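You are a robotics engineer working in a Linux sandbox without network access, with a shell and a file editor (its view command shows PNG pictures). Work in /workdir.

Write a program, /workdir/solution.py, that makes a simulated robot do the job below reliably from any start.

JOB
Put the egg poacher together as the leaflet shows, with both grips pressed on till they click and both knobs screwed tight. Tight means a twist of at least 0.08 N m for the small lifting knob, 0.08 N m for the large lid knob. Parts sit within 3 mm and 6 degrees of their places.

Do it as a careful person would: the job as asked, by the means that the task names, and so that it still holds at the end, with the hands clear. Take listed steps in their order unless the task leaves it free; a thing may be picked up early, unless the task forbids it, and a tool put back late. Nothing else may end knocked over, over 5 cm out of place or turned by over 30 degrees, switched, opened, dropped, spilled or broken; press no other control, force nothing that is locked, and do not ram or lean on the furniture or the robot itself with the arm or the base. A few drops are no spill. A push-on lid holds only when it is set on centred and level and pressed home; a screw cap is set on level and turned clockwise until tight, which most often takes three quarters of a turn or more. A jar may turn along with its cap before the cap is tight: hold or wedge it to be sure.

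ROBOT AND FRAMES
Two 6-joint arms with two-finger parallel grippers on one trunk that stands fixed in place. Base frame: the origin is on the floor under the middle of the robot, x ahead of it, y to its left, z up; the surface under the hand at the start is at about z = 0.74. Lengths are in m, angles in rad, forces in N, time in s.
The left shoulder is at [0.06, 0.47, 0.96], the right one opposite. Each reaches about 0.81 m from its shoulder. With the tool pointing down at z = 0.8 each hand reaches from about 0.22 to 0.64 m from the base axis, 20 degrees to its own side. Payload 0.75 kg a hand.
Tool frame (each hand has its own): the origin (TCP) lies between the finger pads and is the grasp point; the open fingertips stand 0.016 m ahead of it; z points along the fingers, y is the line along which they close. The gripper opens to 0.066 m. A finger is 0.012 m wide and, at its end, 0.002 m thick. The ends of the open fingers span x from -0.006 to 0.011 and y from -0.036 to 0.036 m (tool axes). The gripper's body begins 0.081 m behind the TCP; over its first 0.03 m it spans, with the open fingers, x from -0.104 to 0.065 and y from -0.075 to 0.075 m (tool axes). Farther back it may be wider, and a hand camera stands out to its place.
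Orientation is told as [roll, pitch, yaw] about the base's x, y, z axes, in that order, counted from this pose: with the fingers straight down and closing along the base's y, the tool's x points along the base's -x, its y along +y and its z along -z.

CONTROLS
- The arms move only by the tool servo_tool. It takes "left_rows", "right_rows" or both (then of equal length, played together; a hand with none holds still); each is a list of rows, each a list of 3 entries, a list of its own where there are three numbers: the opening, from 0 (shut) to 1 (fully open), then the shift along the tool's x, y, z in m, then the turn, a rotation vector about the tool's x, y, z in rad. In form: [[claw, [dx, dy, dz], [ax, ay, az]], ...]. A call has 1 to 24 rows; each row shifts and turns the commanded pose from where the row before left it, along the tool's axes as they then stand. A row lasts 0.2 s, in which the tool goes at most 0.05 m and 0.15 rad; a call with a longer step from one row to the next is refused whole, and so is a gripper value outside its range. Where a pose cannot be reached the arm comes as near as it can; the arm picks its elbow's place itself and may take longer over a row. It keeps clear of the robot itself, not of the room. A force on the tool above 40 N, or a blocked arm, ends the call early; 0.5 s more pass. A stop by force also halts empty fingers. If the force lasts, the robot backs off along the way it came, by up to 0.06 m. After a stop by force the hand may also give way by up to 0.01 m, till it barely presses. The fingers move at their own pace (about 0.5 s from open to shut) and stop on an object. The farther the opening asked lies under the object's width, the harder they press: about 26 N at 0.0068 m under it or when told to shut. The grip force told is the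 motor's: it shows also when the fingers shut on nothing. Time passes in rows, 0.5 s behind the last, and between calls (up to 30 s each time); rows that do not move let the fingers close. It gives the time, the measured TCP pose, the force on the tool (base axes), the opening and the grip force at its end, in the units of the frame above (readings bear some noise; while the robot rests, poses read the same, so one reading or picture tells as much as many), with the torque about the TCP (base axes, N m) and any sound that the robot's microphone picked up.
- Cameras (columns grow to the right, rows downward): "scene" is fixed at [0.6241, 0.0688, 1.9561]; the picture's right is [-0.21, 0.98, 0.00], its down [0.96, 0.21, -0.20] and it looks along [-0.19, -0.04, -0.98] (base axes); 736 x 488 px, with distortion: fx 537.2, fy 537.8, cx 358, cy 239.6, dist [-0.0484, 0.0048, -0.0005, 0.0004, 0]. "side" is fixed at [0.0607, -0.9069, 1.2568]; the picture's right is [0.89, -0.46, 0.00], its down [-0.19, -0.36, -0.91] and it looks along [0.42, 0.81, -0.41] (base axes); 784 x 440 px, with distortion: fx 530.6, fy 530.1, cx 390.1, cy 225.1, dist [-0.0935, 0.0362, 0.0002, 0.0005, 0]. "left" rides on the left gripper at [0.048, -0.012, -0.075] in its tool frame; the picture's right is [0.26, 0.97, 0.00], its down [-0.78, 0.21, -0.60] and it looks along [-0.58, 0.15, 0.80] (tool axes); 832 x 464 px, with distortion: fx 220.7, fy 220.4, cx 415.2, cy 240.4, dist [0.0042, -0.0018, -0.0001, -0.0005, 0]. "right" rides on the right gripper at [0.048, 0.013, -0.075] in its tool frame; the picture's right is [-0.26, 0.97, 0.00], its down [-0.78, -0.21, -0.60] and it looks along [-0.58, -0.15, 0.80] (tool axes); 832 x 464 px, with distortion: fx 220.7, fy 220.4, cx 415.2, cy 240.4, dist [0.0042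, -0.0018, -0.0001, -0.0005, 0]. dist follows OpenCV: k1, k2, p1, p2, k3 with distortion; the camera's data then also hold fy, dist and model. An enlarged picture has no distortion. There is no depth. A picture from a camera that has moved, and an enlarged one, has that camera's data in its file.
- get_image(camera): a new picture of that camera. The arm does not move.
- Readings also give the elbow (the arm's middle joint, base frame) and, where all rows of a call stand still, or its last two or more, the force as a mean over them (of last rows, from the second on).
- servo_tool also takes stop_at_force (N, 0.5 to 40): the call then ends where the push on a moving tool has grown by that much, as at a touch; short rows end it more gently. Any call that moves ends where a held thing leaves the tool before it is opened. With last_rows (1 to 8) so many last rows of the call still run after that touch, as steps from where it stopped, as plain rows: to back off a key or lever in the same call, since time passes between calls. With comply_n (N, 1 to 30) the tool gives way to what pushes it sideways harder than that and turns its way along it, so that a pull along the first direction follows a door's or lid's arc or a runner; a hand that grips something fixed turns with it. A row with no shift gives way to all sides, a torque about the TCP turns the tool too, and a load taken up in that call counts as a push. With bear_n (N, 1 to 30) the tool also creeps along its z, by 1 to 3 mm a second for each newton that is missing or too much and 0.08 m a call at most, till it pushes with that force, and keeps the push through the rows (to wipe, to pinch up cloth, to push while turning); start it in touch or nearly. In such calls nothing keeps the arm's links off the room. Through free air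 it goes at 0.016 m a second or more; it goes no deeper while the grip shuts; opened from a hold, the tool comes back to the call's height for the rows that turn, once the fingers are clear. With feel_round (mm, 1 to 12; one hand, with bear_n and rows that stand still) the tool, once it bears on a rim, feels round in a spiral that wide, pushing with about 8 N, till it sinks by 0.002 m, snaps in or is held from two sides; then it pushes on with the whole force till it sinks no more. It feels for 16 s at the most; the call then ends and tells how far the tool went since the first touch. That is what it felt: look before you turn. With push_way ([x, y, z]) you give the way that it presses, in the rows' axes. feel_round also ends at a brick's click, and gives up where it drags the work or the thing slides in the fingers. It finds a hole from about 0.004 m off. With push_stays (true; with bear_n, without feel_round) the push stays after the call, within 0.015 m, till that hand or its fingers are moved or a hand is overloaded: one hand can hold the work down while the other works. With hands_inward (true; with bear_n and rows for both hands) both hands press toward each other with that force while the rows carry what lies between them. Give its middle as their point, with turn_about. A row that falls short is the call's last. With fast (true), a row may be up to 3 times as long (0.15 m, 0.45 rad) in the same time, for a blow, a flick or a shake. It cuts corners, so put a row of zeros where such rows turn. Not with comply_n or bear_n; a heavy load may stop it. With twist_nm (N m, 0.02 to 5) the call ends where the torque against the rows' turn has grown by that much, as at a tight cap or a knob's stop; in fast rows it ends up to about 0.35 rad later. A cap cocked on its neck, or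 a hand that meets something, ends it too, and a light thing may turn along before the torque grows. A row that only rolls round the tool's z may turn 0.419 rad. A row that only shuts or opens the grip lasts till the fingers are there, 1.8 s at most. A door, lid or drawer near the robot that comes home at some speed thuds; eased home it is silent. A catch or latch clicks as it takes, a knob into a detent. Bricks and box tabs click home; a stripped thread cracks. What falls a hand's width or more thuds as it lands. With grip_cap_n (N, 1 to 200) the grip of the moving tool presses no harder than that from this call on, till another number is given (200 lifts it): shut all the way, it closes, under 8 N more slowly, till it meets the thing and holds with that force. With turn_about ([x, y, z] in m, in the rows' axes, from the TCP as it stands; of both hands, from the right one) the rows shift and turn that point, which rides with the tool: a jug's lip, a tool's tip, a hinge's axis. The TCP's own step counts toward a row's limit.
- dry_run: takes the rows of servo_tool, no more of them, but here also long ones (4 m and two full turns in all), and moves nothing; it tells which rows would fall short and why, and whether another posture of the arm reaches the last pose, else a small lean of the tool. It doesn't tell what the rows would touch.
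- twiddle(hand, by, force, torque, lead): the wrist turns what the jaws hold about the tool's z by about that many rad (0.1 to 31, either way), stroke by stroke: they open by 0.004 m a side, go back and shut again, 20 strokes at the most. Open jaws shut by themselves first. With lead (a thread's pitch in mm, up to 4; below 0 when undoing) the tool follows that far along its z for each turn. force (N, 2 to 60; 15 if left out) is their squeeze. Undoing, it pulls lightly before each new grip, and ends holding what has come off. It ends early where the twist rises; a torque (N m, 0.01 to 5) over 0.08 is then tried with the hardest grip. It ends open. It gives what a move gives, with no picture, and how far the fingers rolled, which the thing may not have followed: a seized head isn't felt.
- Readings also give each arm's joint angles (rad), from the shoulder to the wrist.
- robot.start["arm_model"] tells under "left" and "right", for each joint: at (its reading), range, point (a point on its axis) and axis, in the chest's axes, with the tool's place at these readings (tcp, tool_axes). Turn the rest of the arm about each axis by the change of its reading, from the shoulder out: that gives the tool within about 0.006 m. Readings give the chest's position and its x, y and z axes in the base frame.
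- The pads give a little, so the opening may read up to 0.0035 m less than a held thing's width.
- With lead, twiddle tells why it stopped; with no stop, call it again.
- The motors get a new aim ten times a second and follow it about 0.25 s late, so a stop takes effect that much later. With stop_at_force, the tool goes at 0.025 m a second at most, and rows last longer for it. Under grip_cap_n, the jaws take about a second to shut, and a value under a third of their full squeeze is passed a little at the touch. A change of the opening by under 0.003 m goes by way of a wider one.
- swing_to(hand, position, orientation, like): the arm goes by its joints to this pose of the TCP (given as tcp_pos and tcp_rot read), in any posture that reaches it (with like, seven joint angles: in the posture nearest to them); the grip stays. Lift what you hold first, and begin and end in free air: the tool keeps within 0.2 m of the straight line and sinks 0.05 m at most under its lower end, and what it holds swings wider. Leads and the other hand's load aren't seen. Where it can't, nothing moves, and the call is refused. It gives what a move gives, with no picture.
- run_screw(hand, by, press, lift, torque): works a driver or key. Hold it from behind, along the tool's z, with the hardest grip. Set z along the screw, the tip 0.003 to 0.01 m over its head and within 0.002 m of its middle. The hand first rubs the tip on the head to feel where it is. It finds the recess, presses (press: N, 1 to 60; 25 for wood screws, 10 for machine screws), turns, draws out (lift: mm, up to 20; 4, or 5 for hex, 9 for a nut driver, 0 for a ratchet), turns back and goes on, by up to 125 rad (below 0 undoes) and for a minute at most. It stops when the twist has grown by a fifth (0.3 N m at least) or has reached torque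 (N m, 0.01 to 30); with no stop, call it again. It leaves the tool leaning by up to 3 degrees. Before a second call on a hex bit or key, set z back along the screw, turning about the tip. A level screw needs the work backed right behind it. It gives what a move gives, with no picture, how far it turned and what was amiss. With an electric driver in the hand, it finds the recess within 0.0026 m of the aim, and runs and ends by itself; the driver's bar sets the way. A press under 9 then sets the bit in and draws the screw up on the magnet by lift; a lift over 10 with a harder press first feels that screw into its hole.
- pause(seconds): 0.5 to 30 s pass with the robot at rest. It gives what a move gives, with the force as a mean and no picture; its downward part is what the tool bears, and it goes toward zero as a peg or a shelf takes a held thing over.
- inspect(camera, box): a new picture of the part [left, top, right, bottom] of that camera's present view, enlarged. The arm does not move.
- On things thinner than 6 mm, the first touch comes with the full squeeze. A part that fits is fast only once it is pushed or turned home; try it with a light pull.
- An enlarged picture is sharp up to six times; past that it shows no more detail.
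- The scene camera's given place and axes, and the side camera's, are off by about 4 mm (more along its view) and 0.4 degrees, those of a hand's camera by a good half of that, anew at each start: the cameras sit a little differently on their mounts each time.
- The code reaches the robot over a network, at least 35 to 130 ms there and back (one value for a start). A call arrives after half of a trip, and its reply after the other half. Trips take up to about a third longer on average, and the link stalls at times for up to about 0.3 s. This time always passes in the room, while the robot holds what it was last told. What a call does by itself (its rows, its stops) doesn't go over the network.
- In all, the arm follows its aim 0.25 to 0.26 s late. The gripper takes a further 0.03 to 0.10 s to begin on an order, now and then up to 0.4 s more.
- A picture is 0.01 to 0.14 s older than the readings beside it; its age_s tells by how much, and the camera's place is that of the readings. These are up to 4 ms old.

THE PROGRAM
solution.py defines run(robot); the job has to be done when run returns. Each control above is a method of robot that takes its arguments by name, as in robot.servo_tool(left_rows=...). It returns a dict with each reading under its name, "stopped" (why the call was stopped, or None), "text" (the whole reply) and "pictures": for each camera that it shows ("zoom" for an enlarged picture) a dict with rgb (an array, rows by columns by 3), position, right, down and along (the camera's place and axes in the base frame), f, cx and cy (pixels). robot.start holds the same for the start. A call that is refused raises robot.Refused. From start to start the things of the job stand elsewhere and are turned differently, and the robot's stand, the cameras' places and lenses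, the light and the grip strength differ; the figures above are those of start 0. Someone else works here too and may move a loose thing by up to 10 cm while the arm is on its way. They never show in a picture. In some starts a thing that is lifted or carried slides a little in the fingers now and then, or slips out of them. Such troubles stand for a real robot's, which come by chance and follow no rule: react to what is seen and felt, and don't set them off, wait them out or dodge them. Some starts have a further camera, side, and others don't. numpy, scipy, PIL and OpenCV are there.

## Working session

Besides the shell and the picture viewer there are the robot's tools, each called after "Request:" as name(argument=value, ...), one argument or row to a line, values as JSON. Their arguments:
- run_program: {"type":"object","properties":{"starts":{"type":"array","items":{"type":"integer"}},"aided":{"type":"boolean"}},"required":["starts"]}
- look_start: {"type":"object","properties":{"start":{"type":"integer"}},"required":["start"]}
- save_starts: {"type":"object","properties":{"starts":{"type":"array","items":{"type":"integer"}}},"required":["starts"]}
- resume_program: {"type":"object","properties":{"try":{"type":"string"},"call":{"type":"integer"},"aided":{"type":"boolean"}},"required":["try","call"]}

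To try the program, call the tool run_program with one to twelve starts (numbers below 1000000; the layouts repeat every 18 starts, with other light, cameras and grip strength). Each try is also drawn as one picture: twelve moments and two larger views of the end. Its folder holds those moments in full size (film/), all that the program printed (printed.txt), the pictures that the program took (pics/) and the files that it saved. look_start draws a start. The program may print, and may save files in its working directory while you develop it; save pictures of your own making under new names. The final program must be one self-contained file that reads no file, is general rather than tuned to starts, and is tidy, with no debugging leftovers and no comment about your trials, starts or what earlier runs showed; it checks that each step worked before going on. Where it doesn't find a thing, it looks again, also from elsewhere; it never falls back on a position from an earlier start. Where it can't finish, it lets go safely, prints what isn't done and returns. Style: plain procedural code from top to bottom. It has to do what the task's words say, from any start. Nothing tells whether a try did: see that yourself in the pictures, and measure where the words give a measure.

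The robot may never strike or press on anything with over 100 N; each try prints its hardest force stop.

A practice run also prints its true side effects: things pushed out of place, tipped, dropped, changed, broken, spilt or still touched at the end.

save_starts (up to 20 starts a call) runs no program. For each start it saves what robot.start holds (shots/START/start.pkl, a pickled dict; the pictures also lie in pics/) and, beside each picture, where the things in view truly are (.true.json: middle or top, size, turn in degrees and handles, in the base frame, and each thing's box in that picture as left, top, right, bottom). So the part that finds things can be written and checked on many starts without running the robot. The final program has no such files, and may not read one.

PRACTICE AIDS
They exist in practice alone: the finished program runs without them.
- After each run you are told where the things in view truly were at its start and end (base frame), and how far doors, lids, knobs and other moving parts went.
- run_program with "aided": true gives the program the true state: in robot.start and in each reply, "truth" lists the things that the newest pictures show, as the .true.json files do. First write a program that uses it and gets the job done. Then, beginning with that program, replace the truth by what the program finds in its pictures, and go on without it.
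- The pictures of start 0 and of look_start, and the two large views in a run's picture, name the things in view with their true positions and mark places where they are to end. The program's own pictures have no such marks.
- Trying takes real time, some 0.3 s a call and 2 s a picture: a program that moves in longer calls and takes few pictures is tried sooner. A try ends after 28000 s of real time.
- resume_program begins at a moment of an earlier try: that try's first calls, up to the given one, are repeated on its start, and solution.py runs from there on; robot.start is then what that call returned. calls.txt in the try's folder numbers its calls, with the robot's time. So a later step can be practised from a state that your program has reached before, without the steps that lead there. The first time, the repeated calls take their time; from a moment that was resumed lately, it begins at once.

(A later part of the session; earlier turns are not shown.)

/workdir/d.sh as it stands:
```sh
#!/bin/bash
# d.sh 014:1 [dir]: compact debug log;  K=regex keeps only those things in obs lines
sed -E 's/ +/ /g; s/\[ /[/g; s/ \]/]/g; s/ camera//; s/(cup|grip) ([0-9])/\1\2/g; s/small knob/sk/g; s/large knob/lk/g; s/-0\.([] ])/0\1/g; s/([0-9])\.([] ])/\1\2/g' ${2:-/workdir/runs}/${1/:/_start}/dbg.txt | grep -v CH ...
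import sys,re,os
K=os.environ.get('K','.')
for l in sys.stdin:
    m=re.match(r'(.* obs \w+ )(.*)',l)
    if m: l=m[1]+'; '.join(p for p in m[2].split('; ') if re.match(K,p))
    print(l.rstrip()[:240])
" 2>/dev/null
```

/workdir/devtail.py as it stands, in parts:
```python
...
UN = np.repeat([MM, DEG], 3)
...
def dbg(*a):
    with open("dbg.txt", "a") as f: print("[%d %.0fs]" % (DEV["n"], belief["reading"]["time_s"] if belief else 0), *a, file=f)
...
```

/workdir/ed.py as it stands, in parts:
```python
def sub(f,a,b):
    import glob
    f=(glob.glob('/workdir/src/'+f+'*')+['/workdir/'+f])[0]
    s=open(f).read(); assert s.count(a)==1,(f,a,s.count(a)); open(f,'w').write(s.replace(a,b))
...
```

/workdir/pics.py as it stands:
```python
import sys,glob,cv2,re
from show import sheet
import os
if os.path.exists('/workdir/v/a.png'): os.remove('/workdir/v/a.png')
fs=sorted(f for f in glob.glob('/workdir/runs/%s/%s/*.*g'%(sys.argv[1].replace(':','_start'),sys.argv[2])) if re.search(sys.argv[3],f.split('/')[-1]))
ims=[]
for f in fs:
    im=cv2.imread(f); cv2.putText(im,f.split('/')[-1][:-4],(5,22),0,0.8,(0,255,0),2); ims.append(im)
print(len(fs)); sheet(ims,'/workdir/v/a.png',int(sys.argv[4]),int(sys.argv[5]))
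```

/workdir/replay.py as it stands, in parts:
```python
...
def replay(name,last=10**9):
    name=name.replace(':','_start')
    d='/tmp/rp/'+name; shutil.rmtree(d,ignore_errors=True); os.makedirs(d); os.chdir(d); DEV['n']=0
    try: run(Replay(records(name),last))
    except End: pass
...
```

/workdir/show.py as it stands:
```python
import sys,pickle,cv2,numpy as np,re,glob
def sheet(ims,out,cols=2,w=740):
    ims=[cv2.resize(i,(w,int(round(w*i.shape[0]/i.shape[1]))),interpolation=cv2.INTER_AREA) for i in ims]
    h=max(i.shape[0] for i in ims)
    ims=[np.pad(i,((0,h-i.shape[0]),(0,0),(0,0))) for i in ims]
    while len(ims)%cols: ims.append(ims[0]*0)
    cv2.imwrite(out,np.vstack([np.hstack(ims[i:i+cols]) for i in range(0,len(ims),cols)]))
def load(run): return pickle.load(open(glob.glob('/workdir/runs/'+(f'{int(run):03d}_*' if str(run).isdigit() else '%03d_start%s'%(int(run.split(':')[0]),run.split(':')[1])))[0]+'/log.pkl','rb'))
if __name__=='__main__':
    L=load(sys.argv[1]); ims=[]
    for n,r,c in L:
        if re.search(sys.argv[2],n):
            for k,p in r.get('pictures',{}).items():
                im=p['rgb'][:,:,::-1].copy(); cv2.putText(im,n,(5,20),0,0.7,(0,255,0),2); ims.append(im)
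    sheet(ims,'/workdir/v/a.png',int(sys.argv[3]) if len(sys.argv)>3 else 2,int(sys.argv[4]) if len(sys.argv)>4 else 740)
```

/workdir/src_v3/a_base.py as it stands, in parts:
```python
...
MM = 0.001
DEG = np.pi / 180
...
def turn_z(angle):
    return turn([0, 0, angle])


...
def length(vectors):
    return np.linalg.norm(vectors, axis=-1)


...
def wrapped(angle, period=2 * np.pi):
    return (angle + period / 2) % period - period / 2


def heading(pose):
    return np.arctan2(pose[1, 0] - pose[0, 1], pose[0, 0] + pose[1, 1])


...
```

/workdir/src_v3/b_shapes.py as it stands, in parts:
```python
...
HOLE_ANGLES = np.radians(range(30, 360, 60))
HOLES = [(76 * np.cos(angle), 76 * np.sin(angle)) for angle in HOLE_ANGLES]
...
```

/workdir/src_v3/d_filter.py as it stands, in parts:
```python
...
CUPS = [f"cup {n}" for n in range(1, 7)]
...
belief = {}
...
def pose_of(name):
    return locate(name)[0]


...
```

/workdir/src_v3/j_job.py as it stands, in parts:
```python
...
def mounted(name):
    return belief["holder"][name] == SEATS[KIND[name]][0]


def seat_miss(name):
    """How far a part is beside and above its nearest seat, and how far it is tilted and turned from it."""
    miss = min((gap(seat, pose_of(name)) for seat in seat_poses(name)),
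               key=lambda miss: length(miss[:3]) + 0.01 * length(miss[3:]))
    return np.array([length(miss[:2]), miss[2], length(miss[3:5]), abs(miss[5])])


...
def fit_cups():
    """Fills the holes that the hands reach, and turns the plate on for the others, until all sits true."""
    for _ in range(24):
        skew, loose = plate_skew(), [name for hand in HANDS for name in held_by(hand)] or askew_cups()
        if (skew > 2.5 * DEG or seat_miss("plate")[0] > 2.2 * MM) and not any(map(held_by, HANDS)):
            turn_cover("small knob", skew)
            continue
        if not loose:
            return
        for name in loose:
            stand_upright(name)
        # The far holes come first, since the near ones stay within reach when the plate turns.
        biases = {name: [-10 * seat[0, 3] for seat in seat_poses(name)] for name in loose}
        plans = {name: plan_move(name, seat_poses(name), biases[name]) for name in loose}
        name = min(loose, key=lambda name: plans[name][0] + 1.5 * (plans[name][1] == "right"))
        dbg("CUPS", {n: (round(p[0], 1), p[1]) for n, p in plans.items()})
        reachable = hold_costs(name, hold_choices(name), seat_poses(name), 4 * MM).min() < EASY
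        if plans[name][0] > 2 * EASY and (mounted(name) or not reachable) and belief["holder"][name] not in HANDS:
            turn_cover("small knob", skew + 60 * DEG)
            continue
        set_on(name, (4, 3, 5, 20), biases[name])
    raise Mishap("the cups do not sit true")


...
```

```bash
cd /workdir && cat ed.py && python3 - <<'E'
from ed import *
sub('j','dbg("CUPS", {n: (round(p[0], 1), p[1]) for n, p in plans.items()})','dbg("CUPS", "; ".join("%s %.1f %s" % (n, p[0], p[1]) for n, p in plans.items()), "|", "; ".join("%s" % np.round(seat_miss(n) / UN[1:5], 1) for n in CUPS if mounted(n)))')
E
time timeout 570 python3 replay.py 015:1 1010; K='xx' ./d.sh 015:1 /tmp/rp | grep -E 'CUPS' | sed 's/CUPS.*|//'
```

```text
def sub(f,a,b):
    import glob
    f=(glob.glob('/workdir/src/'+f+'*')+['/workdir/'+f])[0]
    s=open(f).read(); assert s.count(a)==1,(f,a,s.count(a)); open(f,'w').write(s.replace(a,b))
def between(f,a,b,new):
    import glob
    f=(glob.glob('/workdir/src/'+f+'*')+['/workdir/'+f])[0]; s=open(f).read(); i=s.index(a); j=s.index(b,i) if b else len(s); open(f,'w').write(s[:i]+new+s[j:])
Trying again: the cup 3 lies otherwise than planned.
Trying again: the cup 3 lies otherwise than planned.
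Trying again: the cup 5 lies otherwise than planned.
[291 457s] 
[318 483s]  [0.6 0.2 0.1 0.3]
[337 502s]  [0.6 0.2 0.1 0.3]
[353 518s]  [0.6 0.2 0.1 0.3]
[403 569s]  [1.8 0.6 1.1 0.3]; [0.6 0.1 0.2 0.5]
[441 611s]  [1.9 0.2 0.5 0.2]; [0.8 0.2 1.5 0.3]; [0.6 0 0.2 0.2]
[455 629s]  [1.9 0.1 0.2 0.1]; [0.7 0.1 0.2 0.2]; [0.6 0 0.2 0.2]
[486 661s]  [2 0 0.2 0.4]; [0.8 0.1 0.2 0.2]; [0.7 0.1 0.2 0.4]; [0.5 0.2 0.3 0.1]
[519 695s]  [1.3 -0.4 1 1.3]; [2 0 0.3 0.5]; [0.8 0.1 0.3 0.3]; [0.7 0.2 0.3 0.6]; [0.5 0.2 0.3 0.1]
[611 798s]  [1 0.2 0.5 1]; [2 -0.3 0.3 1.1]; [1.7 0.1 0.2 0.1]; [2.8 0.8 0.1 0.9]; [2.4 0.5 1.1 0.4]
[691 882s]  [2.4 0.1 0.1 0.7]; [1 0.2 0.4 0.4]; [1.9 0.1 0.1 1.3]; [1.5 0.3 0.2 0.2]; [2 -0.1 0.6 2.2]; [2.2 0.4 0.6 0.5]
[714 907s]  [3.3 0.1 0.4 0.6]; [2.6 0.1 0.1 0.8]; [1.9 0 0.3 1.2]; [1.6 -0.1 0.2 0.2]; [3.9 0.3 0.6 2.2]; [2.8 0.2 0.2 0.9]
[731 928s]  [2.7 0.5 0.3 0.6]; [1.9 0.3 0.2 1.2]; [1.2 0.3 0.2 0.2]; [1.5 0.1 0.4 0.3]; [3.6 0.3 0 2.8]; [0.2 -0.4 1 1]
[748 948s]  [4.1 0.3 0.2 5.5]; [1.9 0.6 0.5 1]; [3.7 -0.1 0.7 0.3]; [1.3 0.5 0.1 4.5]; [3.4 0.3 0.2 2.9]; [3.6 0.4 0.4 1]
[777 979s]  [3.9 0.4 0.2 5.8]; [2.2 0.4 0.2 0.6]; [3.6 0.9 0.6 0.2]; [1.6 0.3 0 4.7]; [3.5 0.1 0.3 2.5]; [3.6 0.8 0.1 4.2]
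[794 998s]  [3.5 0 0.3 6]; [3.5 0.3 0.6 0.6]; [3.3 0.2 0.2 1.7]; [4.5 0.5 0.7 4.6]; [3.5 0.5 0.3 2.3]; [2.6 0 0.1 2.5]
[827 1029s]  [3.4 0.1 0.2 6.1]; [3 0.4 0.3 2]; [2.8 0.2 0.2 1.5]; [4.2 0.6 0.3 5.5]; [3.6 0.4 0.1 2.2]; [2.8 0.3 0.2 0.5]
[858 1058s]  [3.2 0.1 0.2 6.2]; [3 0.3 0.3 1.9]; [2.7 0.2 0.1 1.4]; [4.1 0.5 0.4 6.2]; [3.6 0.4 0.1 2.1]; [1.9 0.2 0.3 0.5]
[876 1080s]  [2.7 0.5 0.2 8.2]; [2.9 0 0.2 1.9]; [2.6 0.3 0.1 1.4]; [2.8 0 0.2 10.3]; [3.7 0.2 0.2 2]; [2 0.7 0.5 0.2]
[894 1102s]  [3.3 0.6 0.5 8.3]; [3 -0.1 0.4 1.8]; [2.5 -0.5 0.9 1.1]; [1.5 -0.1 0.3 9.5]; [4.2 0.1 0.8 2]; [2.1 0.9 0.6 0.1]
[958 1162s]  [3.7 0 0.4 8.4]; [2.7 0.2 0.1 1.6]; [2.6 0.1 0.3 1.6]; [2.3 0 0 0.6]; [4 -0.1 0.5 1.6]; [2.3 0.5 0.4 0]
[1000 1205s]  [3.3 0.3 0.9 9.7]; [0.9 0.1 0.2 0.7]; [2.7 0.2 0.1 1.5]; [2.2 0.1 0.1 0.5]; [3.8 -0.2 0.6 1.4]; [2.2 0.4 0.3 0.1]
real	2m15.346s
user	2m13.804s
sys	0m1.333s
```

```bash
cd /workdir && K='cup3|left' ./d.sh 015:1 | awk -F'[[ ]' '$2>=318 && $2<=403' | cut -c1-150
```

```text
[318 483s] obs left left 0.92/4
[318 483s] MISS cup6 [0.6 0.2 0.09 0.26]
[318 483s] CUPS {'cup1': (np.float64(1.7), 'right'), 'cup2': (np.float64(1.3), 'right'), 'cup3': (np.float64(0.4), 'left'), 'cup4': (np.float64(0.4), 
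[318 483s] PLAN cup3 left cost 0.4 pitch -5
[321 492s] obs left cup3 0.92/7; left 0.89/5
[322 492s] other cup3 0.98 0.00 [0 0 0]
[322 492s] obs leftZ cup3 0.98/7
[324 494s] obs left cup3 0.97/7; left 0.97/5
[325 494s] other cup3 0.37 0.83 [0 0 15]
[325 494s] obs leftZ cup3 0.86/6 d[0.9 -1.3 0.4 -0.1 0 1.7]
[325 494s] MISHAP the cup3 lies otherwise than planned
[337 502s] CUPS {'cup1': (np.float64(1.7), 'right'), 'cup2': (np.float64(1.3), 'right'), 'cup3': (np.float64(0.4), 'left'), 'cup4': (np.float64(0.4), 
[337 502s] PLAN cup3 left cost 0.4 pitch -5
[340 510s] obs left cup3 0.82/7 d[-0.9 1.6 -0.1 0 0 -0.3]; left 0.85/5
[341 510s] other cup3 0.81 0.98 [0 0 -15]
[341 510s] obs leftZ cup3 0.98/7 d[0 -0.5 0 0.1 0 -1.8]
[341 510s] MISHAP the cup3 lies otherwise than planned
[353 518s] CUPS {'cup1': (np.float64(1.7), 'right'), 'cup2': (np.float64(1.3), 'right'), 'cup3': (np.float64(0.4), 'left'), 'cup4': (np.float64(0.4), 
[353 518s] PLAN cup3 left cost 0.4 pitch -5
[356 526s] obs left cup3 0.87/7; left 0.88/5
[357 526s] other cup3 0.98 0.00 [0 0 0]
[357 526s] obs leftZ cup3 0.98/7
[359 528s] obs left cup3 0.96/6; left 0.89/5
[360 528s] other cup3 0.99 0.00 [0 0 0]
[360 528s] obs leftZ cup3 0.99/6
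[364 532s] obs left cup3 0.96/4; left 0.74/3
[364 532s] inhand [0.78 0.04 0.26 -0.27 0.43 -0.32] 0.0031
[366 536s] obs sceneZ
[367 536s] obs left cup3 0.94/4 d[-0.1 -0.4 -0.6 -0.3 0.9 -0.4]; left 0.58/3
[369 538s] obs sceneZ
[370 538s] obs left cup3 0.91/4; left 0.66/3
[379 548s] lined d [0.4 -0.6 7.5 -0.4 -0.6 -0.2] F [0.6, -1.9, 2.6] [-0.04, 0.03, -0.01] w 0.0031
[380 549s] enter d [1.6 -1 7.3 -0.2 -0.4 0.1] F [-4.9, 4.3, 2.7] [0.02, -0.09, -0.04] w 0.0031
[381 550s] enter d [2 -1.3 7 0.1 -0.2 0.2] F [-4.3, 3.3, 5.0] [0.06, -0.1, 0.12] w 0.0031
[383 552s] obs sceneZ
[384 552s] obs left cup3 0.91/4 d[-0.4 -0.4 -6.1 -0.7 1 -0.2]; left 0.70/3
[394 562s] lined d [-0.3 -0.1 6.6 0.1 -0.4 -0.2] F [0.0, 0.3, -2.1] [-0.03, -0.03, -0.04] w 0.0031
[395 563s] enter d [1.8 -1.7 6.6 -0.2 -0.8 -0.1] F [-1.8, 2.6, 1.5] [0.03, 0.09, -0.03] w 0.0031
[396 564s] enter d [0.8 -0.9 4.1 0.1 -0.6 -0.1] F [-4.6, 5.5, 0.4] [-0.06, -0.04, -0.03] w 0.0031
[397 566s] push0 d [1 -3.2 3.7 -0.5 -0.4 -0.1] F [-2.7, 1.8, 1.8] [0.09, 0.04, 0.05] w 0.0031
[398 566s] obs sceneZ
[399 566s] obs left cup3 0.93/4; left 0.71/3
[399 566s] seated d [0.8 -2.7 3.1 -0.5 -0.4 -0.6] F [-2.7, 1.8, 1.8] [0.09, 0.04, 0.05] w 0.0031
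[402 569s] obs sceneZ cup3 0.75/0 d[0.1 0.3 0 -1 -0.2 0]
[403 569s] obs left cup3 0.88/7 d[-0.6 0.5 -2.6 1.5 1.7 0.9]; left 0.81/5
[403 569s] MISS cup3 [1.79 0.56 1.06 0.29]
[403 569s] CUPS {'cup1': (np.float64(1.1), 'right'), 'cup2': (np.float64(1.5), 'right'), 'cup4': (np.float64(0.7), 'left'), 'cup5': (np.float64(1.5), 
[403 569s] PLAN cup4 left cost 0.7 pitch -20
```

```bash
cd /workdir && cat > h1.py <<'E'
_ask=askew_cups
_stroke=stroke
def show(tag):
    P=pose_of('plate'); Q=pose_of('pan')
    dbg('XX',tag,'plate',np.round((P[:2,3]-Q[:2,3])/MM,1),'%.1f'%(heading(P)/DEG),' '.join(str(np.round(min(((belief['value'][n][:2,3]-np.array(h)*MM) for h in HOLES),key=length)/MM,1)) for n in CUPS if mounted(n)))
def askew_cups():
    show('A'); return _ask()
def stroke(*a,**k):
    if any(map(mounted,CUPS)): show('s')
    return _stroke(*a,**k)
replay('015:1',800)
E
time python3 replay.py x h1.py; K='xx' ./d.sh 015:1 /tmp/rp | grep -E 'XX|stroke' | tail -62; head -c 700 shots/0/*.true.json 2>/dev/null | head -40; ls shots/0 shots/0/pics
```

```text
Trying again: the cup 3 lies otherwise than planned.
Trying again: the cup 3 lies otherwise than planned.
Trying again: the cup 5 lies otherwise than planned.
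[539 722s] XX s plate [3.1 1.9] -91.3 [0.7 -1.3] [1.6 -1.1] [1.2 -0.7] [3.6 -3.7] [3.9 -2]
[542 727s] stroke 1 of 0 [8.5, 6.0, -3.7] [0.15, 0.09, -0.06] 0.0239
[544 727s] XX s plate [3 1.5] -92.0 [0.7 -1.2] [1.6 -1.1] [1.2 -0.7] [3.6 -3.6] [3.9 -2]
[546 731s] stroke -1 of 0 [4.9, 5.1, -3.1] [0.14, -0.27, -0.05] 0.024
[551 733s] XX A plate [2 1] -91.9 [0.9 -0.9] [1.6 -1.1] [1.3 -0.4] [3.6 -3.1] [3.8 -1.7]
[556 744s] XX s plate [2 1] -91.9 [1 -0.9] [1.6 -1.1] [1.3 -0.5] [3.6 -3.1] [3.8 -1.7]
[560 749s] stroke 0 of 0 [6.3, -9.7, -2.6] [0.12, 0.23, 0.05] 0.024
[562 749s] XX s plate [1.9 3.4] -91.8 [-0.2 -1.6] [1.6 -1.1] [1.3 -0.5] [1.6 -3.1] [3.8 -1.7]
[565 754s] stroke -0 of 0 [-2.3, 4.3, -0.5] [-0.03, -0.01, 0.0] 0.0237
[567 754s] XX s plate [1 3.7] -91.4 [-0.4 -1.6] [1.6 -1.1] [1.3 -0.5] [1.5 -3.1] [3.8 -1.7]
[569 758s] stroke 0 of 0 [-4.6, 7.2, 1.7] [0.43, 0.08, 0.03] 0.0242
[571 758s] XX s plate [1.5 1.8] -91.5 [-0.4 -1.7] [1.6 -1.1] [1.3 -0.6] [1.4 -3.3] [3.8 -1.7]
[577 766s] stroke -0 of 0 [-4.7, 8.0, -0.2] [-0.1, 0.01, -0.07] 0.0239
[579 766s] XX s plate [1.4 2.2] -91.7 [0.2 -0.9] [1.5 -1.1] [1.3 -0.6] [0.8 -1.9] [1.7 -0.3]
[582 772s] stroke -1 of 0 [-4.4, 8.7, 1.1] [-0.17, -0.13, -0.13] 0.0237
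[584 772s] XX s plate [0.4 2.7] -91.3 [0.1 -0.9] [1.5 -1.1] [1.3 -0.6] [0.7 -1.8] [1.4 -1.4]
[586 776s] stroke 0 of 0 [-2.6, 2.4, 0.3] [0.06, 0.14, -0.01] 0.0241
[588 776s] XX s plate [0.3 2.7] -91.4 [0.1 -0.9] [1.5 -1.1] [1.3 -0.6] [0.7 -1.9] [1.4 -1.4]
[590 780s] stroke -0 of 0 [-4.0, 5.9, 1.0] [-0.09, -0.23, -0.05] 0.024
[595 782s] XX A plate [0.1 2.8] -91.2 [0 -0.9] [1.4 -1.1] [1.2 -0.6] [0.6 -2] [1.5 -1.3]
[599 787s] XX s plate [0.1 2.7] -91.2 [0 -0.8] [1.4 -1.1] [1.2 -0.6] [0.6 -2] [2.7 -0.2]
[602 792s] stroke -0 of 0 [-4.5, 10.3, 1.9] [-0.16, 0.02, -0.04] 0.0242
[604 792s] XX s plate [1.2 0.8] -91.1 [0 -0.8] [1.4 -1.1] [1.3 -0.6] [0.4 -2.4] [2.2 -0.5]
[606 795s] stroke 0 of 0 [5.5, -5.8, 0.1] [0.27, 0.13, -0.13] 0.0243
[611 798s] XX A plate [0.7 0.7] -91.4 [0.1 -0.8] [1.4 -1.1] [1.3 -0.6] [0.3 -2.6] [2 -0.7]
[676 863s] XX A plate [2.5 2.4] -90.3 [2.2 -0.9] [0.3 -0.7] [1.3 -1.1] [1.2 -0.6] [0.4 -1.9] [2 -0.7]
[681 873s] XX s plate [2.4 2.4] -90.3 [2.1 -0.7] [0.3 -0.8] [1.3 -1.1] [1.2 -0.6] [0.4 -1.9] [1.9 -0.7]
[686 879s] stroke 0 of 0 [-1.7, 3.7, -1.3] [0.1, -0.04, 0.08] 0.0241
[691 882s] XX A plate [0.7 0.3] -90.4 [1.5 -1.6] [0.3 -0.8] [1.3 -1.1] [1.3 -0.6] [0.4 -1.9] [1.9 -0.7]
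[695 886s] XX s plate [0.7 0.3] -90.4 [1.5 -1.6] [0.3 -0.8] [1.3 -1.1] [1.3 -0.6] [0.4 -1.9] [1.9 -0.7]
[699 894s] stroke 57 of 57 [3.6, -5.5, -3.4] [0.08, 0.03, 0.03] 0.0239
[701 894s] XX s plate [2.1 -0.4] -146.1 [2.6 0.1] [1.9 -1.4] [1.3 -1.1] [1.3 -0.6] [3.5 -0.2] [2.8 0.2]
[705 901s] stroke 3 of 4 [6.7, -9.1, 0.1] [0.04, -0.05, 0.19] 0.024
[707 901s] XX s plate [2.9 1.7] -149.3 [2.8 -0.2] [1.9 -1.5] [1.3 -1.1] [1.3 -0.6] [3.6 -0.3] [2.8 0.1]
[709 905s] stroke 1 of 1 [7.7, -10.1, -2.0] [0.21, 0.2, 0.24] 0.0243
[714 907s] XX A plate [1.7 0.1] -150.2 [3 -0.6] [1.9 -1.5] [1.3 -1.1] [1.3 -0.6] [3.6 -0.5] [2.5 -0.8]
[718 912s] XX s plate [1.6 0.1] -150.2 [3 -0.6] [1.9 -1.5] [1.3 -1.1] [1.3 -0.6] [3.6 -0.5] [2.4 -0.7]
[721 920s] stroke 57 of 57 [3.4, -5.3, -2.8] [0.31, -0.19, 0.15] 0.024
[723 920s] XX s plate [1.4 0.2] 155.4 [1.6 0.8] [1.8 -1.4] [-0.6 -0.9] [1.2 -0.6] [3.7 -0.3] [0.8 -0.2]
[726 925s] stroke 6 of 6 [5.2, -8.2, 0.3] [0.22, 0.05, 0.31] 0.024
[731 928s] XX A plate [0.4 -0.3] 148.6 [1.3 2.3] [1.6 0.7] [-0.9 -1] [1.2 -0.6] [2.7 2.2] [-0.3 -0.2]
[735 933s] XX s plate [0.4 -0.3] 148.6 [1.3 2.3] [1.6 0.7] [-0.9 -1] [1.2 -0.5] [2.7 2.2] [0.2 0.1]
[739 941s] stroke 56 of 56 [4.6, -4.7, -3.9] [-0.06, -0.03, 0.1] 0.0239
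[741 941s] XX s plate [2.9 0.8] 94.1 [-0.1 4.1] [1.7 0.7] [-3.2 -1.8] [0.4 -1.3] [2.6 2.2] [-3 1.8]
[743 946s] stroke 4 of 5 [7.9, -9.8, -3.6] [0.2, 0.08, 0.28] 0.0241
[748 948s] XX A plate [0.1 0.1] 90.3 [-0.2 4.2] [1.7 0.7] [-3.3 -1.8] [0.3 -1.2] [2.6 2.2] [-3 2]
[752 953s] XX s plate [0 0.1] 90.2 [-0.3 4.1] [1.8 0.7] [-3.2 -1.4] [0.3 -1.3] [2.6 2.2] [-3 2]
[755 960s] stroke 58 of 58 [3.1, -5.2, -3.0] [0.32, -0.24, 0.15] 0.0242
[757 960s] XX s plate [1.5 0.8] 34.6 [-0.3 4] [1.8 0.7] [-3.3 -1.7] [0.4 -1.5] [2.6 2.1] [-3.2 1.9]
[759 964s] stroke 4 of 5 [5.2, -8.5, -2.6] [0.02, 0.1, 0.24] 0.0242
[761 964s] XX s plate [0.3 -2.1] 30.7 [-0.3 4] [1.9 0.7] [-3.7 -0.6] [0.4 -1.5] [2.6 2.2] [-3.2 1.9]
[763 968s] stroke 1 of 1 [5.5, -9.4, -2.3] [0.02, 0.06, 0.15] 0.0239
[765 968s] XX s plate [0.5 -2.4] 29.8 [-0.3 3.9] [2 0.8] [-3.7 -0.7] [0.5 -1.6] [2.6 2.2] [-3.2 1.8]
[768 973s] stroke 0 of 1 [6.0, -10.1, -1.8] [0.1, 0.07, 0.09] 0.0242
[770 973s] XX s plate [1.3 -2.8] 29.3 [-0.3 3.9] [2 0.8] [-3.6 -0.7] [0.5 -1.6] [2.6 2.2] [-3.1 1.8]
[772 977s] stroke 0 of 0 [7.0, -9.8, -2.9] [-0.18, 0.09, 0.07] 0.0242
[777 979s] XX A plate [0 -1.6] 29.0 [-0.4 3.7] [2 0.8] [-3.6 -0.9] [0.5 -1.6] [2.6 2.3] [-3.1 1.7]
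[781 983s] XX s plate [-0.1 -1.6] 29.0 [-0.4 3.7] [2 0.8] [-3.6 -0.9] [0.5 -1.7] [2.6 2.3] [-3.1 1.7]
[784 991s] stroke 56 of 57 [3.2, -5.3, -4.1] [0.29, -0.08, 0.09] 0.024
[786 991s] XX s plate [0.4 1.5] -26.2 [-0.3 3.7] [3 -0.5] [-3.3 -0.9] [1.3 -4.4] [2.6 2.3] [-2.6 0.6]
[789 996s] stroke 5 of 4 [4.8, -8.0, -1.6] [0.06, -0.05, 0.2] 0.0241
[794 998s] XX A plate [-0.7 -0.8] -30.6 [-0.3 3.6] [3.4 -0.4] [-3.2 -0.8] [1.3 -4.2] [2.7 2.3] [-2.6 0.7]
shots/0:
pics
start.pkl

shots/0/pics:
000_left.json
000_left.png
000_left.true.json
000_right.json
000_right.png
000_right.true.json
000_scene.json
000_scene.png
000_scene.true.json
000_side.json
000_side.png
000_side.true.json
real	1m58.010s
user	1m55.068s
sys	0m1.266s
```

```bash
cd /workdir && python3 -c "
import json; t=json.load(open('shots/0/pics/000_scene.true.json'))
t=t if isinstance(t,list) else list(t.values())[0]
for x in t[:4]+t[8:10]: print(x)"; ls runs/015_start1 | head -30; grep -n 'CUPS' src/j_job.py | cut -c1-140
```

```text
calls.txt
ck_centre_lid.pkl
ck_fit_coverlid.pkl
ck_fit_coverplate.pkl
ck_fit_cups.pkl
ck_fit_gripgrip1.pkl
ck_fit_gripgrip2.pkl
ck_fit_knoblargeknob.pkl
ck_fit_knobsmallknob.pkl
ck_get_bearings.pkl
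dbg.txt
film
film.png
ov
pics
printed.txt
rec.pkl
solution.py
230:    return [name for name in CUPS if not mounted(name) or np.any(seat_miss(name) > [2.3 * MM, 2 * MM, 3 * DEG, 3.5 * DEG])]
248:        dbg("CUPS", "; ".join("%s %.1f %s" % (n, p[0], p[1]) for n, p in plans.items()), "|", "; ".join("%s" % np.round(seat_miss(n) / UTraceback (most recent call last):
  File "<string>", line 4, in <module>
    for x in t[:4]+t[8:10]: print(x)
             ~^^^^
TypeError: 'float' object is not subscriptable
```

```bash
cd /workdir && python3 pics.py 015:1 ov '^(793|794|787|786|785)\.' 2 760; K='plate|cup|pan' ./d.sh 015:1 | awk -F'[[ ]' '$2>=779 && $2<=794' | cut -c1-240
```

```text
4
[779 982s] obs sceneZ pan 0.87/2; plate 0.38/1; cup1 0.96/6; cup2 0.97/1; cup5 0.93/2; cup6 0.95/3
[780 982s] obs left pan 0.71/1; plate 0.54/2; cup1 0.85/7; cup2 0.96/7; cup3 1.00/0; cup4 1.00/0; cup5 0.85/5; cup6 0.96/7
[784 991s] stroke 56 of 57 [3.2, -5.3, -4.1] [0.29, -0.08, 0.09] 0.024
[785 991s] obs sceneZ pan 0.92/2; plate 0.80/1 d[0.6 2.8 0.2 -0.2 0.1 1.2]; cup1 0.69/3 d[0.4 4.3 0.1 -0.2 0.1 1.3]; cup3 0.96/3 d[-0.9 1.7 0 -0.4 0.1 2.7]; cup5 0.97/2 d[1.9 3.6 0.4 -0.2 0 1.2]; cup6 0.96/6 d[-1.5 2.1 0.6 -0.3 -0.1 -0.6]
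[786 991s] obs left pan 0.62/1; plate 0.57/1; cup1 0.81/2; cup2 0.98/2 d[0.2 -1.6 -0.1 0.1 -0.7 0]; cup3 0.93/7; cup4 1.00/2 d[-0.7 -2.7 0.5 0 0.4 0]; cup5 0.96/7; cup6 0.90/5
[786 991s] plate left 4.4 [1.52 -0.25 0.18 4.4]
[789 996s] stroke 5 of 4 [4.8, -8.0, -1.6] [0.06, -0.05, 0.2] 0.0241
[790 996s] obs sceneZ pan 0.93/3; plate 0.79/1 d[-1 -2.3 0.2 -0.2 0.1 0.2]; cup1 0.94/4 d[-1.1 -2.2 0.1 -0.2 0.1 0.2]; cup3 0.95/4 d[-1.3 -2.5 0.1 -0.2 0.1 0.1]; cup5 0.92/2 d[-0.9 -2.3 0.3 -0.2 0.1 0.1]; cup6 0.96/7 d[-1.3 -2.2 0 -0.1 0.1 
[791 996s] obs left pan 0.56/0; plate 0.52/1; cup1 0.77/2; cup2 0.97/2; cup3 0.97/7; cup4 0.99/3; cup5 0.96/7; cup6 0.99/4
[791 996s] plate left 0.0 [1.07 -0.16 0.21 0.02]
[793 998s] obs sceneZ pan 0.94/2; plate 0.75/1; cup1 0.98/2; cup3 0.97/3; cup5 0.95/1; cup6 0.97/5
[794 998s] obs left pan 0.76/2; plate 0.59/2; cup1 0.85/6; cup3 0.98/7; cup5 0.93/7; cup6 0.85/7
[794 998s] CUPS {'cup1': (inf, None), 'cup2': (np.float64(37.2), 'right'), 'cup3': (np.float64(36.7), 'left'), 'cup4': (np.float64(28.1), 'right'), 'cup5': (inf, None), 'cup6': (np.float64(2.5), 'left')}
[794 998s] PLAN cup6 left cost 2.5 pitch 15
```

View /workdir/v/a.png

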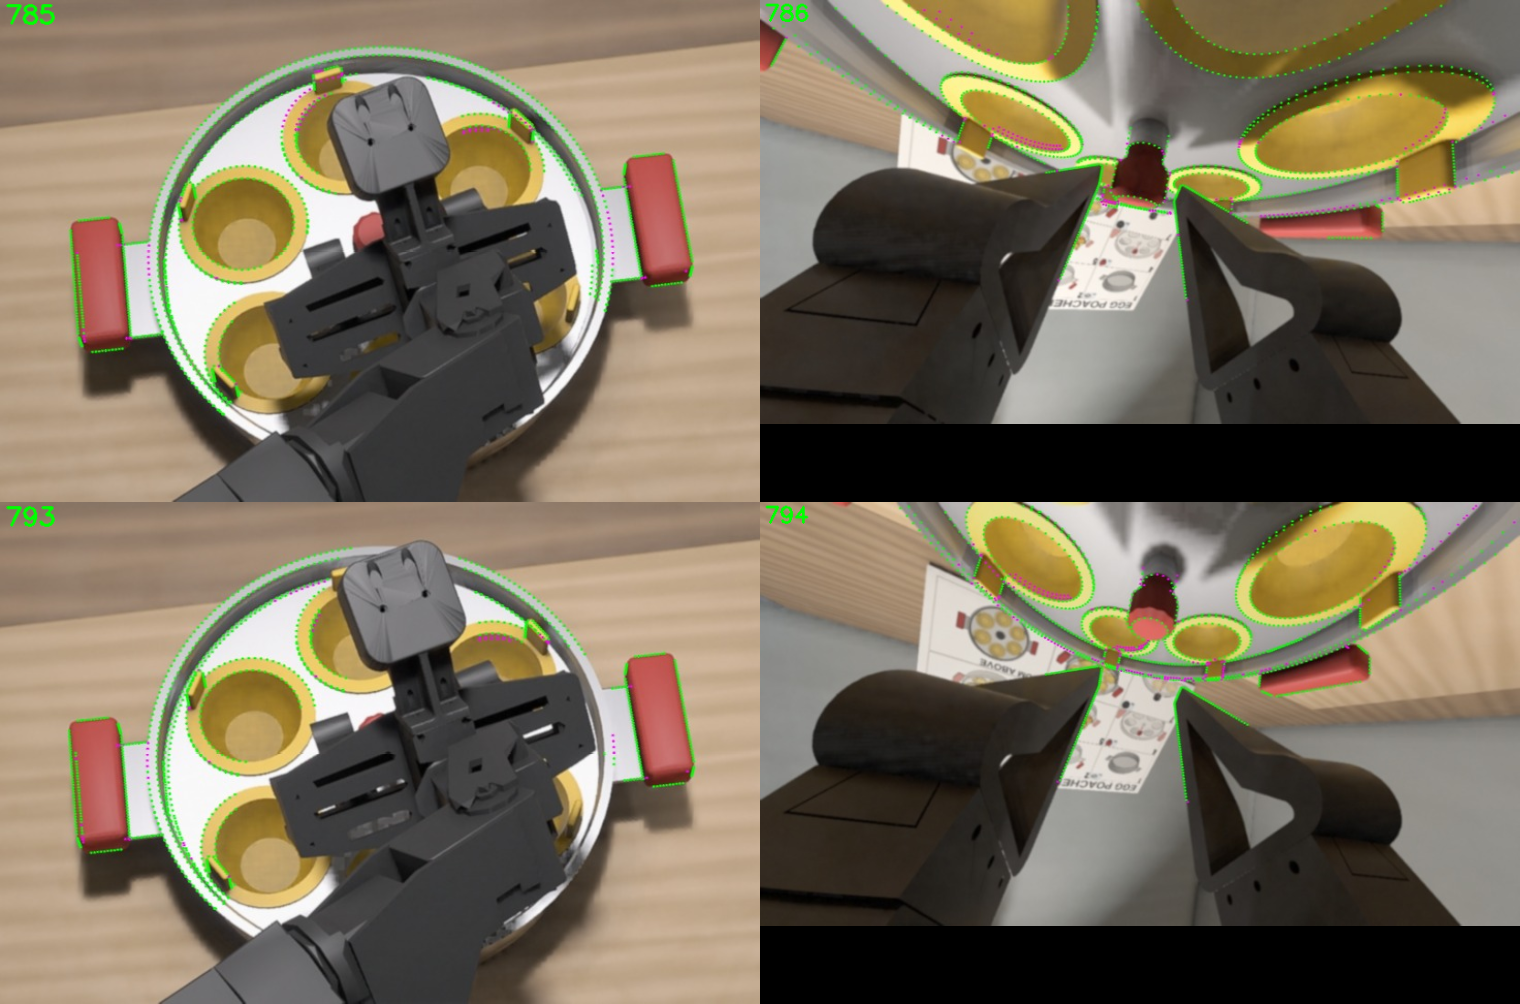

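```bash
cd /workdir && python3 -c "
import json; t=json.load(open('shots/0/pics/000_scene.true.json'))
print({k:(v if not isinstance(v,list) else len(v)) for k,v in t.items()})
t=[v for v in t.values() if isinstance(v,list)][0]
for x in t[:3]+t[8:10]: print(x)"
```

```text
{'time_s': 0.0, 'things': 14}
{'name': 'poaching pan', 'centre': [0.523, 0.033, 0.784], 'size': [0.326, 0.248, 0.064], 'yaw': -91.0, 'tilt': 0, 'foot_top_z': [0.752, 0.816], 'box': [279, 236, 433, 353]}
{'name': 'cup plate', 'centre': [0.55, 0.397, 0.764], 'size': [0.231, 0.231, 0.025], 'yaw': 91.0, 'tilt': 0, 'foot_top_z': [0.752, 0.777], 'box': [462, 290, 568, 397]}
{'name': 'poaching cup', 'centre': [0.343, 0.387, 0.776], 'size': [0.07, 0.067, 0.048], 'yaw': 170.0, 'tilt': 0, 'foot_top_z': [0.752, 0.8], 'box': [513, 233, 544, 264]}
{'name': 'poacher lid', 'centre': [0.576, -0.344, 0.786], 'size': [0.248, 0.248, 0.07], 'yaw': -1.0, 'tilt': 6, 'foot_top_z': [0.734, 0.839], 'box': [136, 228, 242, 339]}
{'name': 'pan grip', 'centre': [0.324, 0.476, 0.763], 'size': [0.026, 0.07, 0.022], 'yaw': -113.0, 'tilt': 0, 'foot_top_z': [0.752, 0.774], 'box': [553, 234, 580, 266]}
```

```bash
cd /workdir && cat > h1.py <<'E'
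_ask=askew_cups
_stroke=stroke
def rt(n):
    v=belief['value'][n]; a=min(HOLE_ANGLES,key=lambda a:length(v[:3,3]-0.076*turn_z(a)[:,0]))
    d=turn_z(a).T@v[:3,3]/MM
    return '%4.0f:(%4.1f %4.1f %4.1f)'%(wrapped(a+heading(pose_of('plate')))/DEG,d[0]-76,d[1],wrapped(heading(v)-a)/DEG)
def show(tag):
    P=pose_of('plate'); Q=pose_of('pan')
    dbg('XX',tag,'P %4.1f %4.1f'%tuple((P[:2,3]-Q[:2,3])/MM),' '.join(rt(n) for n in CUPS if mounted(n)))
def askew_cups():
    show('A'); return _ask()
def stroke(*a,**k):
    if any(map(mounted,CUPS)): show('s')
    return _stroke(*a,**k)
replay(os.environ['R'],int(os.environ['N']))
E
R=015:15 N=700 python3 replay.py x h1.py & R=015:8 N=720 python3 replay.py x h1.py; wait; for s in 15 8; do grep -E 'XX|stroke' /tmp/rp/015_start$s/dbg.txt | sed -n '/XX/,$p' | cut -c1-170 | sed 's/\] \[.*//' | head -42; done
```

```text
[331 495s] XX A P  0.4  0.1 
[338 504s] stroke 31 of 31 [6.5, -7.8, -3.1
[342 508s] stroke 3 of 4 [4.5, -8.3, -1.3
[347 510s] XX A P  1.0 -1.2 
[389 552s] XX A P  1.1 -1.2 -179:( 0.8  0.5  1.2)
[433 596s] XX A P  1.1 -1.0 -179:( 0.8  0.5  0.5)   61:(-0.5  1.2 -0.6)
[461 626s] XX A P  1.0 -1.1 -179:( 0.8  0.5  0.4)  121:( 0.6  0.6 -0.2)   61:(-0.4  1.0 -0.3)
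[493 659s] XX A P  1.2 -1.0 -179:( 0.8  0.5  0.4) -119:(-0.7 -0.5 -0.2)  121:( 0.4  0.0 -0.6)   61:(-0.4  1.0 -0.1)
[498 670s] XX s P  1.2 -1.0 -179:( 0.8  0.5  0.4) -119:(-0.7 -0.5  0.1)  121:( 0.4  0.0 -0.5)   61:(-0.4  1.0 -0.1)
[501 677s] stroke 57 of 58 [-3.7, 2.5, 1.9
[503 677s] XX s P -1.3  1.2  130:( 0.8  0.5  0.5) -170:(-0.7 -0.5  0.0)   70:( 0.4  0.1 -0.5)   10:( 1.9  0.3  0.3)
[506 683s] stroke 10 of 10 [4.8, -6.5, -1.7
[511 685s] XX A P  0.3 -0.5  121:( 0.8  0.6  0.5) -179:( 1.8  1.0  0.1)   61:( 0.5  0.1 -0.6)    1:( 1.9  0.1 -0.1)
[543 719s] XX A P  0.6 -0.4  121:( 0.8  0.5  0.5) -119:(-0.6 -0.3  0.0) -179:( 2.0  1.1  0.2)   61:( 0.5  0.2 -0.6)    1:( 2.1  0.2 -0.2)
[574 751s] XX A P  0.6 -0.3  121:( 0.8  0.5  0.4)  -59:(-0.6  0.4 -0.4) -119:(-0.9 -0.1 -0.8) -179:( 2.1  1.2  0.3)   61:( 0.6  0.3 -0.7)    1:( 2.1  0.2 -0.2)
[579 762s] XX s P  0.5 -0.3  121:( 0.8  0.5  0.4)  -59:(-0.6  0.5 -0.6) -119:(-0.9 -0.1 -0.8) -179:( 2.0  1.2  0.3)   61:( 0.6  0.3 -0.6)    1:( 2.1  0.2 -0.2)
[582 769s] stroke 58 of 57 [-4.0, 3.6, 1.6
[584 769s] XX s P -0.6  0.8   69:( 0.8  0.5  0.4) -111:( 1.3 -0.1 -0.4) -171:( 1.5  0.4 -0.8)  129:( 2.0  1.3  0.5)    9:( 0.6  0.3 -0.6)  -51:( 2.1  0.2 -0.2)
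[587 775s] stroke 9 of 9 [6.1, -8.5, -3.2
[592 778s] XX A P -0.9  0.7   61:( 0.8  0.5  0.5) -119:( 1.3 -0.1 -0.4) -179:( 1.7  0.4 -0.8)  121:( 2.0  1.3  0.5)    1:( 0.2 -0.4 -0.2)  -59:( 2.1  0.2 -0.2)
[596 782s] XX s P -0.9  0.7   61:( 0.8  0.5  0.5) -119:( 1.4 -0.1 -0.3) -179:( 1.7  0.4 -0.8)  121:( 2.0  1.3  0.5)    1:( 0.3 -0.2 -0.1)  -59:( 2.1  0.2 -0.2)
[599 789s] stroke 57 of 58 [-4.5, 3.2, 0.8
[601 789s] XX s P -0.4  0.4    7:( 0.8  0.5  0.5) -173:( 1.3  0.1 -0.4)  127:( 1.6  0.5 -3.0)   67:( 2.0  1.3  0.5)  -53:( 0.3 -0.1  0.1) -113:( 2.0  0.3 -0.2)
[603 793s] stroke 6 of 6 [5.4, -8.0, -2.3
[608 796s] XX A P  0.4  0.2    1:( 0.8  0.5  0.5) -179:( 1.3  0.2 -0.4)  121:( 1.7  0.7 -2.7)   61:( 2.0  1.2  0.6)  -59:( 0.3 -0.0  0.3) -119:( 2.0  0.4 -0.2)
[612 800s] XX s P  0.4  0.2    1:( 0.8  0.5  0.5) -179:( 1.3  0.2 -0.4)  121:( 1.7  0.8 -2.7)   61:( 2.0  1.2  0.6)  -59:( 0.3 -0.0  0.4) -119:( 2.0  0.4 -0.2)
[615 807s] stroke 58 of 58 [-4.5, 2.2, 1.1
[617 807s] XX s P -0.6  0.3  -51:( 0.8  0.5  0.5)  129:( 1.6  1.2  2.0)   69:( 1.6  0.7 -2.6)    9:( 2.0  1.2  0.6) -111:( 0.4  0.1  0.4) -171:( 2.0  0.4 -0.2)
[619 812s] stroke 8 of 9 [5.6, -8.6, -4.0
[624 815s] XX A P -0.8  0.5  -59:( 0.8  0.5  0.4)  121:( 1.1  1.0  2.3)   61:(-0.2 -0.2  4.4)    1:( 1.4  0.4 -0.9) -119:( 0.5  0.2  0.4) -179:( 2.0  0.5 -0.2)
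[659 848s] XX A P -1.0 -0.2  -59:( 0.4  0.3 -4.6)  121:( 1.0  0.8  2.5)   61:( 0.0 -0.1 -0.7)    1:( 1.3  0.5 -0.5) -119:( 0.5  0.1  0.5) -179:( 2.1  0.5 -0.1)
[700 890s] XX A P -0.8 -0.1  -59:( 0.2  0.2  0.2)  121:( 0.9  0.4  2.4)   61:( 0.3 -0.3  0.6)    1:( 1.5  0.6 -0.3) -119:( 0.5  0.2  0.4) -179:( 2.0  0.5 -0.1)
[270 423s] XX A P  0.2  1.7 
[277 432s] stroke 10 of 11 [3.9, -6.3, -2.1
[282 436s] stroke 0 of 1 [6.1, -7.9, -1.7
[287 438s] XX A P  0.3  0.8 
[330 480s] XX A P  0.4  0.8   62:( 0.4 -0.1 -0.4)
[358 509s] XX A P  0.4  0.6  122:( 0.5  0.3 -4.0)   62:( 0.4 -0.2 -0.5)
[386 540s] XX A P  0.3  0.5 -178:(-0.4 -0.7  1.2)  122:( 0.4 -0.1 -4.1)   62:( 0.4 -0.2 -0.4)
[421 580s] XX A P  0.6  0.9 -178:(-0.4 -0.7 -0.2)  -58:(-0.8  0.4 -1.1)  122:( 0.5 -0.0 -0.8)   62:( 0.4 -0.2 -0.5)
[477 634s] XX A P  0.9  1.3 -178:(-0.4 -0.7 -0.3) -118:(-0.4 -0.3 -0.4)  -58:(-0.8  0.3 -1.0)  122:( 0.4 -0.1 -0.7)   62:( 0.4 -0.2 -0.4)
[482 644s] XX s P  0.9  1.3 -178:(-0.4 -0.7 -0.3) -118:(-0.5 -0.2 -0.4)  -58:(-0.8  0.3 -1.0)  122:( 0.5 -0.0 -0.6)   62:( 0.4 -0.2 -0.4)
[486 652s] stroke 57 of 58 [5.6, -6.0, -4.5
[488 652s] XX s P -2.0  0.4  135:(-0.3 -0.6 -0.3) -165:(-0.5 -0.2 -0.4) -105:(-0.8  0.3 -1.0)   75:( 0.4 -0.0 -0.6)   15:( 0.2 -1.9 -4.2)
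[490 657s] stroke 10 of 11 [4.6, -7.6, -0.7
[492 657s] XX s P  1.8  0.5  126:(-0.2 -0.6 -0.3) -174:( 1.0  1.0 -0.4) -114:( 0.6  0.3 -1.0)   66:( 0.5 -0.0 -0.6)    6:( 0.7 -1.8 -4.1)
[494 662s] stroke 4 of 5 [6.9, -8.2, -2.0
[496 662s] XX s P  0.3  0.7  124:(-0.2 -0.6 -0.3) -176:( 1.1  0.9 -0.4) -116:( 0.6  0.2 -1.0)   64:( 0.5 -0.0 -0.6)    4:( 0.9 -1.9 -4.1)
[498 665s] stroke 2 of 3 [2.8, -3.0, -3.3
[503 668s] XX A P -0.7 -0.1  122:(-0.1 -0.5 -0.3) -178:( 1.1  1.2 -0.4) -118:( 0.6  0.2 -1.0)   62:( 0.5 -0.0 -0.6)    2:( 0.9 -2.0 -4.0)
[535 703s] XX A P -0.8 -0.1  122:( 1.2  0.0 -1.3)  -58:( 0.4 -1.1 -0.2) -178:( 1.1  1.5 -0.3) -118:( 1.0 -0.1 -5.8)   62:( 0.5  0.1 -0.5)    2:( 1.3 -1.5 -3.1)
[540 713s] XX s P -0.9 -0.1  122:( 1.2  0.0 -1.2)  -58:( 0.3 -0.9  0.1) -178:( 1.1  1.5 -0.3) -118:( 1.0 -0.1 -6.4)   62:( 0.5  0.0 -0.5)    2:( 1.3 -1.5 -3.1)
[543 720s] stroke 57 of 58 [5.7, -6.4, -2.3
[545 720s] XX s P -1.3  0.5   81:( 1.1  0.0 -1.2)  -99:( 0.3 -0.5  0.3)  141:( 1.2  1.7 -0.2) -159:( 0.9  0.1 -6.4)   21:( 0.5  0.0 -0.4)  -39:( 1.4  0.2 -3.2)
[547 725s] stroke 16 of 17 [6.8, -7.7, -2.8
[549 725s] XX s P -2.0  0.2   65:( 1.1  0.0 -1.2) -115:( 0.4 -0.3  0.2)  125:( 1.3  1.7 -0.2) -175:( 0.8  0.2 -6.4)    5:( 0.5  0.0 -0.4)  -55:( 2.1  0.2 -0.4)
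[551 729s] stroke 4 of 4 [6.1, -7.8, -1.3
[553 729s] XX s P -0.9 -0.9   62:( 1.1  0.0 -1.1) -118:( 0.4 -0.1  0.3)  122:( 1.3  1.7 -0.1) -178:( 0.8  0.2 -6.4)    2:( 0.6  0.0 -0.4)  -58:( 2.2  0.2 -0.4)
[555 733s] stroke 1 of 2 [4.3, -6.9, 0.2
[560 735s] XX A P -0.9 -1.4   62:( 1.1  0.1 -1.1) -118:( 0.4 -0.1  0.3)  122:( 1.3  1.7 -0.1) -178:( 0.8  0.3 -6.4)    2:( 0.6  0.0 -0.4)  -58:( 2.1  0.2 -0.2)
[564 739s] XX s P -0.9 -1.4   62:( 1.1  0.1 -1.1) -118:( 0.3 -0.1  0.3)  122:( 1.3  1.7 -0.1) -178:( 0.8  0.3 -6.4)    2:( 0.6  0.0 -0.4)  -58:( 2.1  0.2 -0.2)
[567 746s] stroke 58 of 58 [4.0, -4.8, -2.3
[569 746s] XX s P  0.1  2.2   17:( 1.1  0.1 -1.1) -163:( 0.3  0.1  0.2)   77:( 3.5 -0.3 -0.1)  137:( 0.8  0.3 -6.2)  -43:( 0.5  1.7 -0.4) -103:( 1.3  1.8 -0.2)
[572 752s] stroke 13 of 14 [6.3, -8.0, -1.6
[574 752s] XX s P -1.8 -0.0    5:( 1.1  0.1 -1.1) -175:( 0.4  0.1  0.1)   65:( 2.4  0.0 -0.0)  125:( 0.8  0.3 -6.2)  -55:( 1.0  1.7  2.3) -115:( 1.3  1.9 -0.2)
[576 755s] stroke 4 of 5 [5.7, -7.9, -1.8
[578 755s] XX s P -0.1 -1.3    4:( 1.1  0.1 -1.1) -176:( 0.5  0.1  0.1)   64:( 2.0 -0.0 -0.1)  124:( 0.8  0.3 -6.2)  -56:( 1.1  1.6  2.4) -116:( 1.3  1.9 -0.2)
[580 759s] stroke 3 of 3 [4.5, -7.0, -1.7
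[582 759s] XX s P  0.2 -1.7    2:( 1.1  0.1 -1.1) -178:( 0.5  0.1  0.0)   62:( 1.9 -0.1 -0.1)  122:( 0.8  0.3 -6.1)  -58:( 1.0  1.5  2.5) -118:( 1.4  1.8 -0.1)
[584 763s] stroke 1 of 2 [7.3, -9.1, -2.1
[589 765s] XX A P -1.7 -0.3    1:( 1.1  0.1 -1.1) -179:( 0.6  0.1 -0.0)   61:( 1.9 -0.2  0.1)  121:( 0.7  0.3 -6.0)  -59:( 0.9  1.3  2.5) -119:( 1.2  1.6  1.3)
[594 770s] XX s P -1.7 -0.3    1:( 1.1  0.1 -1.2) -179:( 0.6  0.1 -0.0)   61:( 1.9 -0.2  0.1)  121:( 0.7  0.3 -5.9)  -59:( 0.9  1.2  2.5) -119:( 1.2  1.6  1.3)
[597 778s] stroke 57 of 58 [6.0, -5.4, -3.1
[599 778s] XX s P -1.2  1.0  -46:( 1.6  1.2 -2.5)  134:( 0.6  0.1 -0.0)   14:( 1.9 -0.2  0.0)   74:( 0.7  0.3 -5.9) -106:( 0.9  1.2  2.5) -166:( 1.6  1.0  1.1)
```

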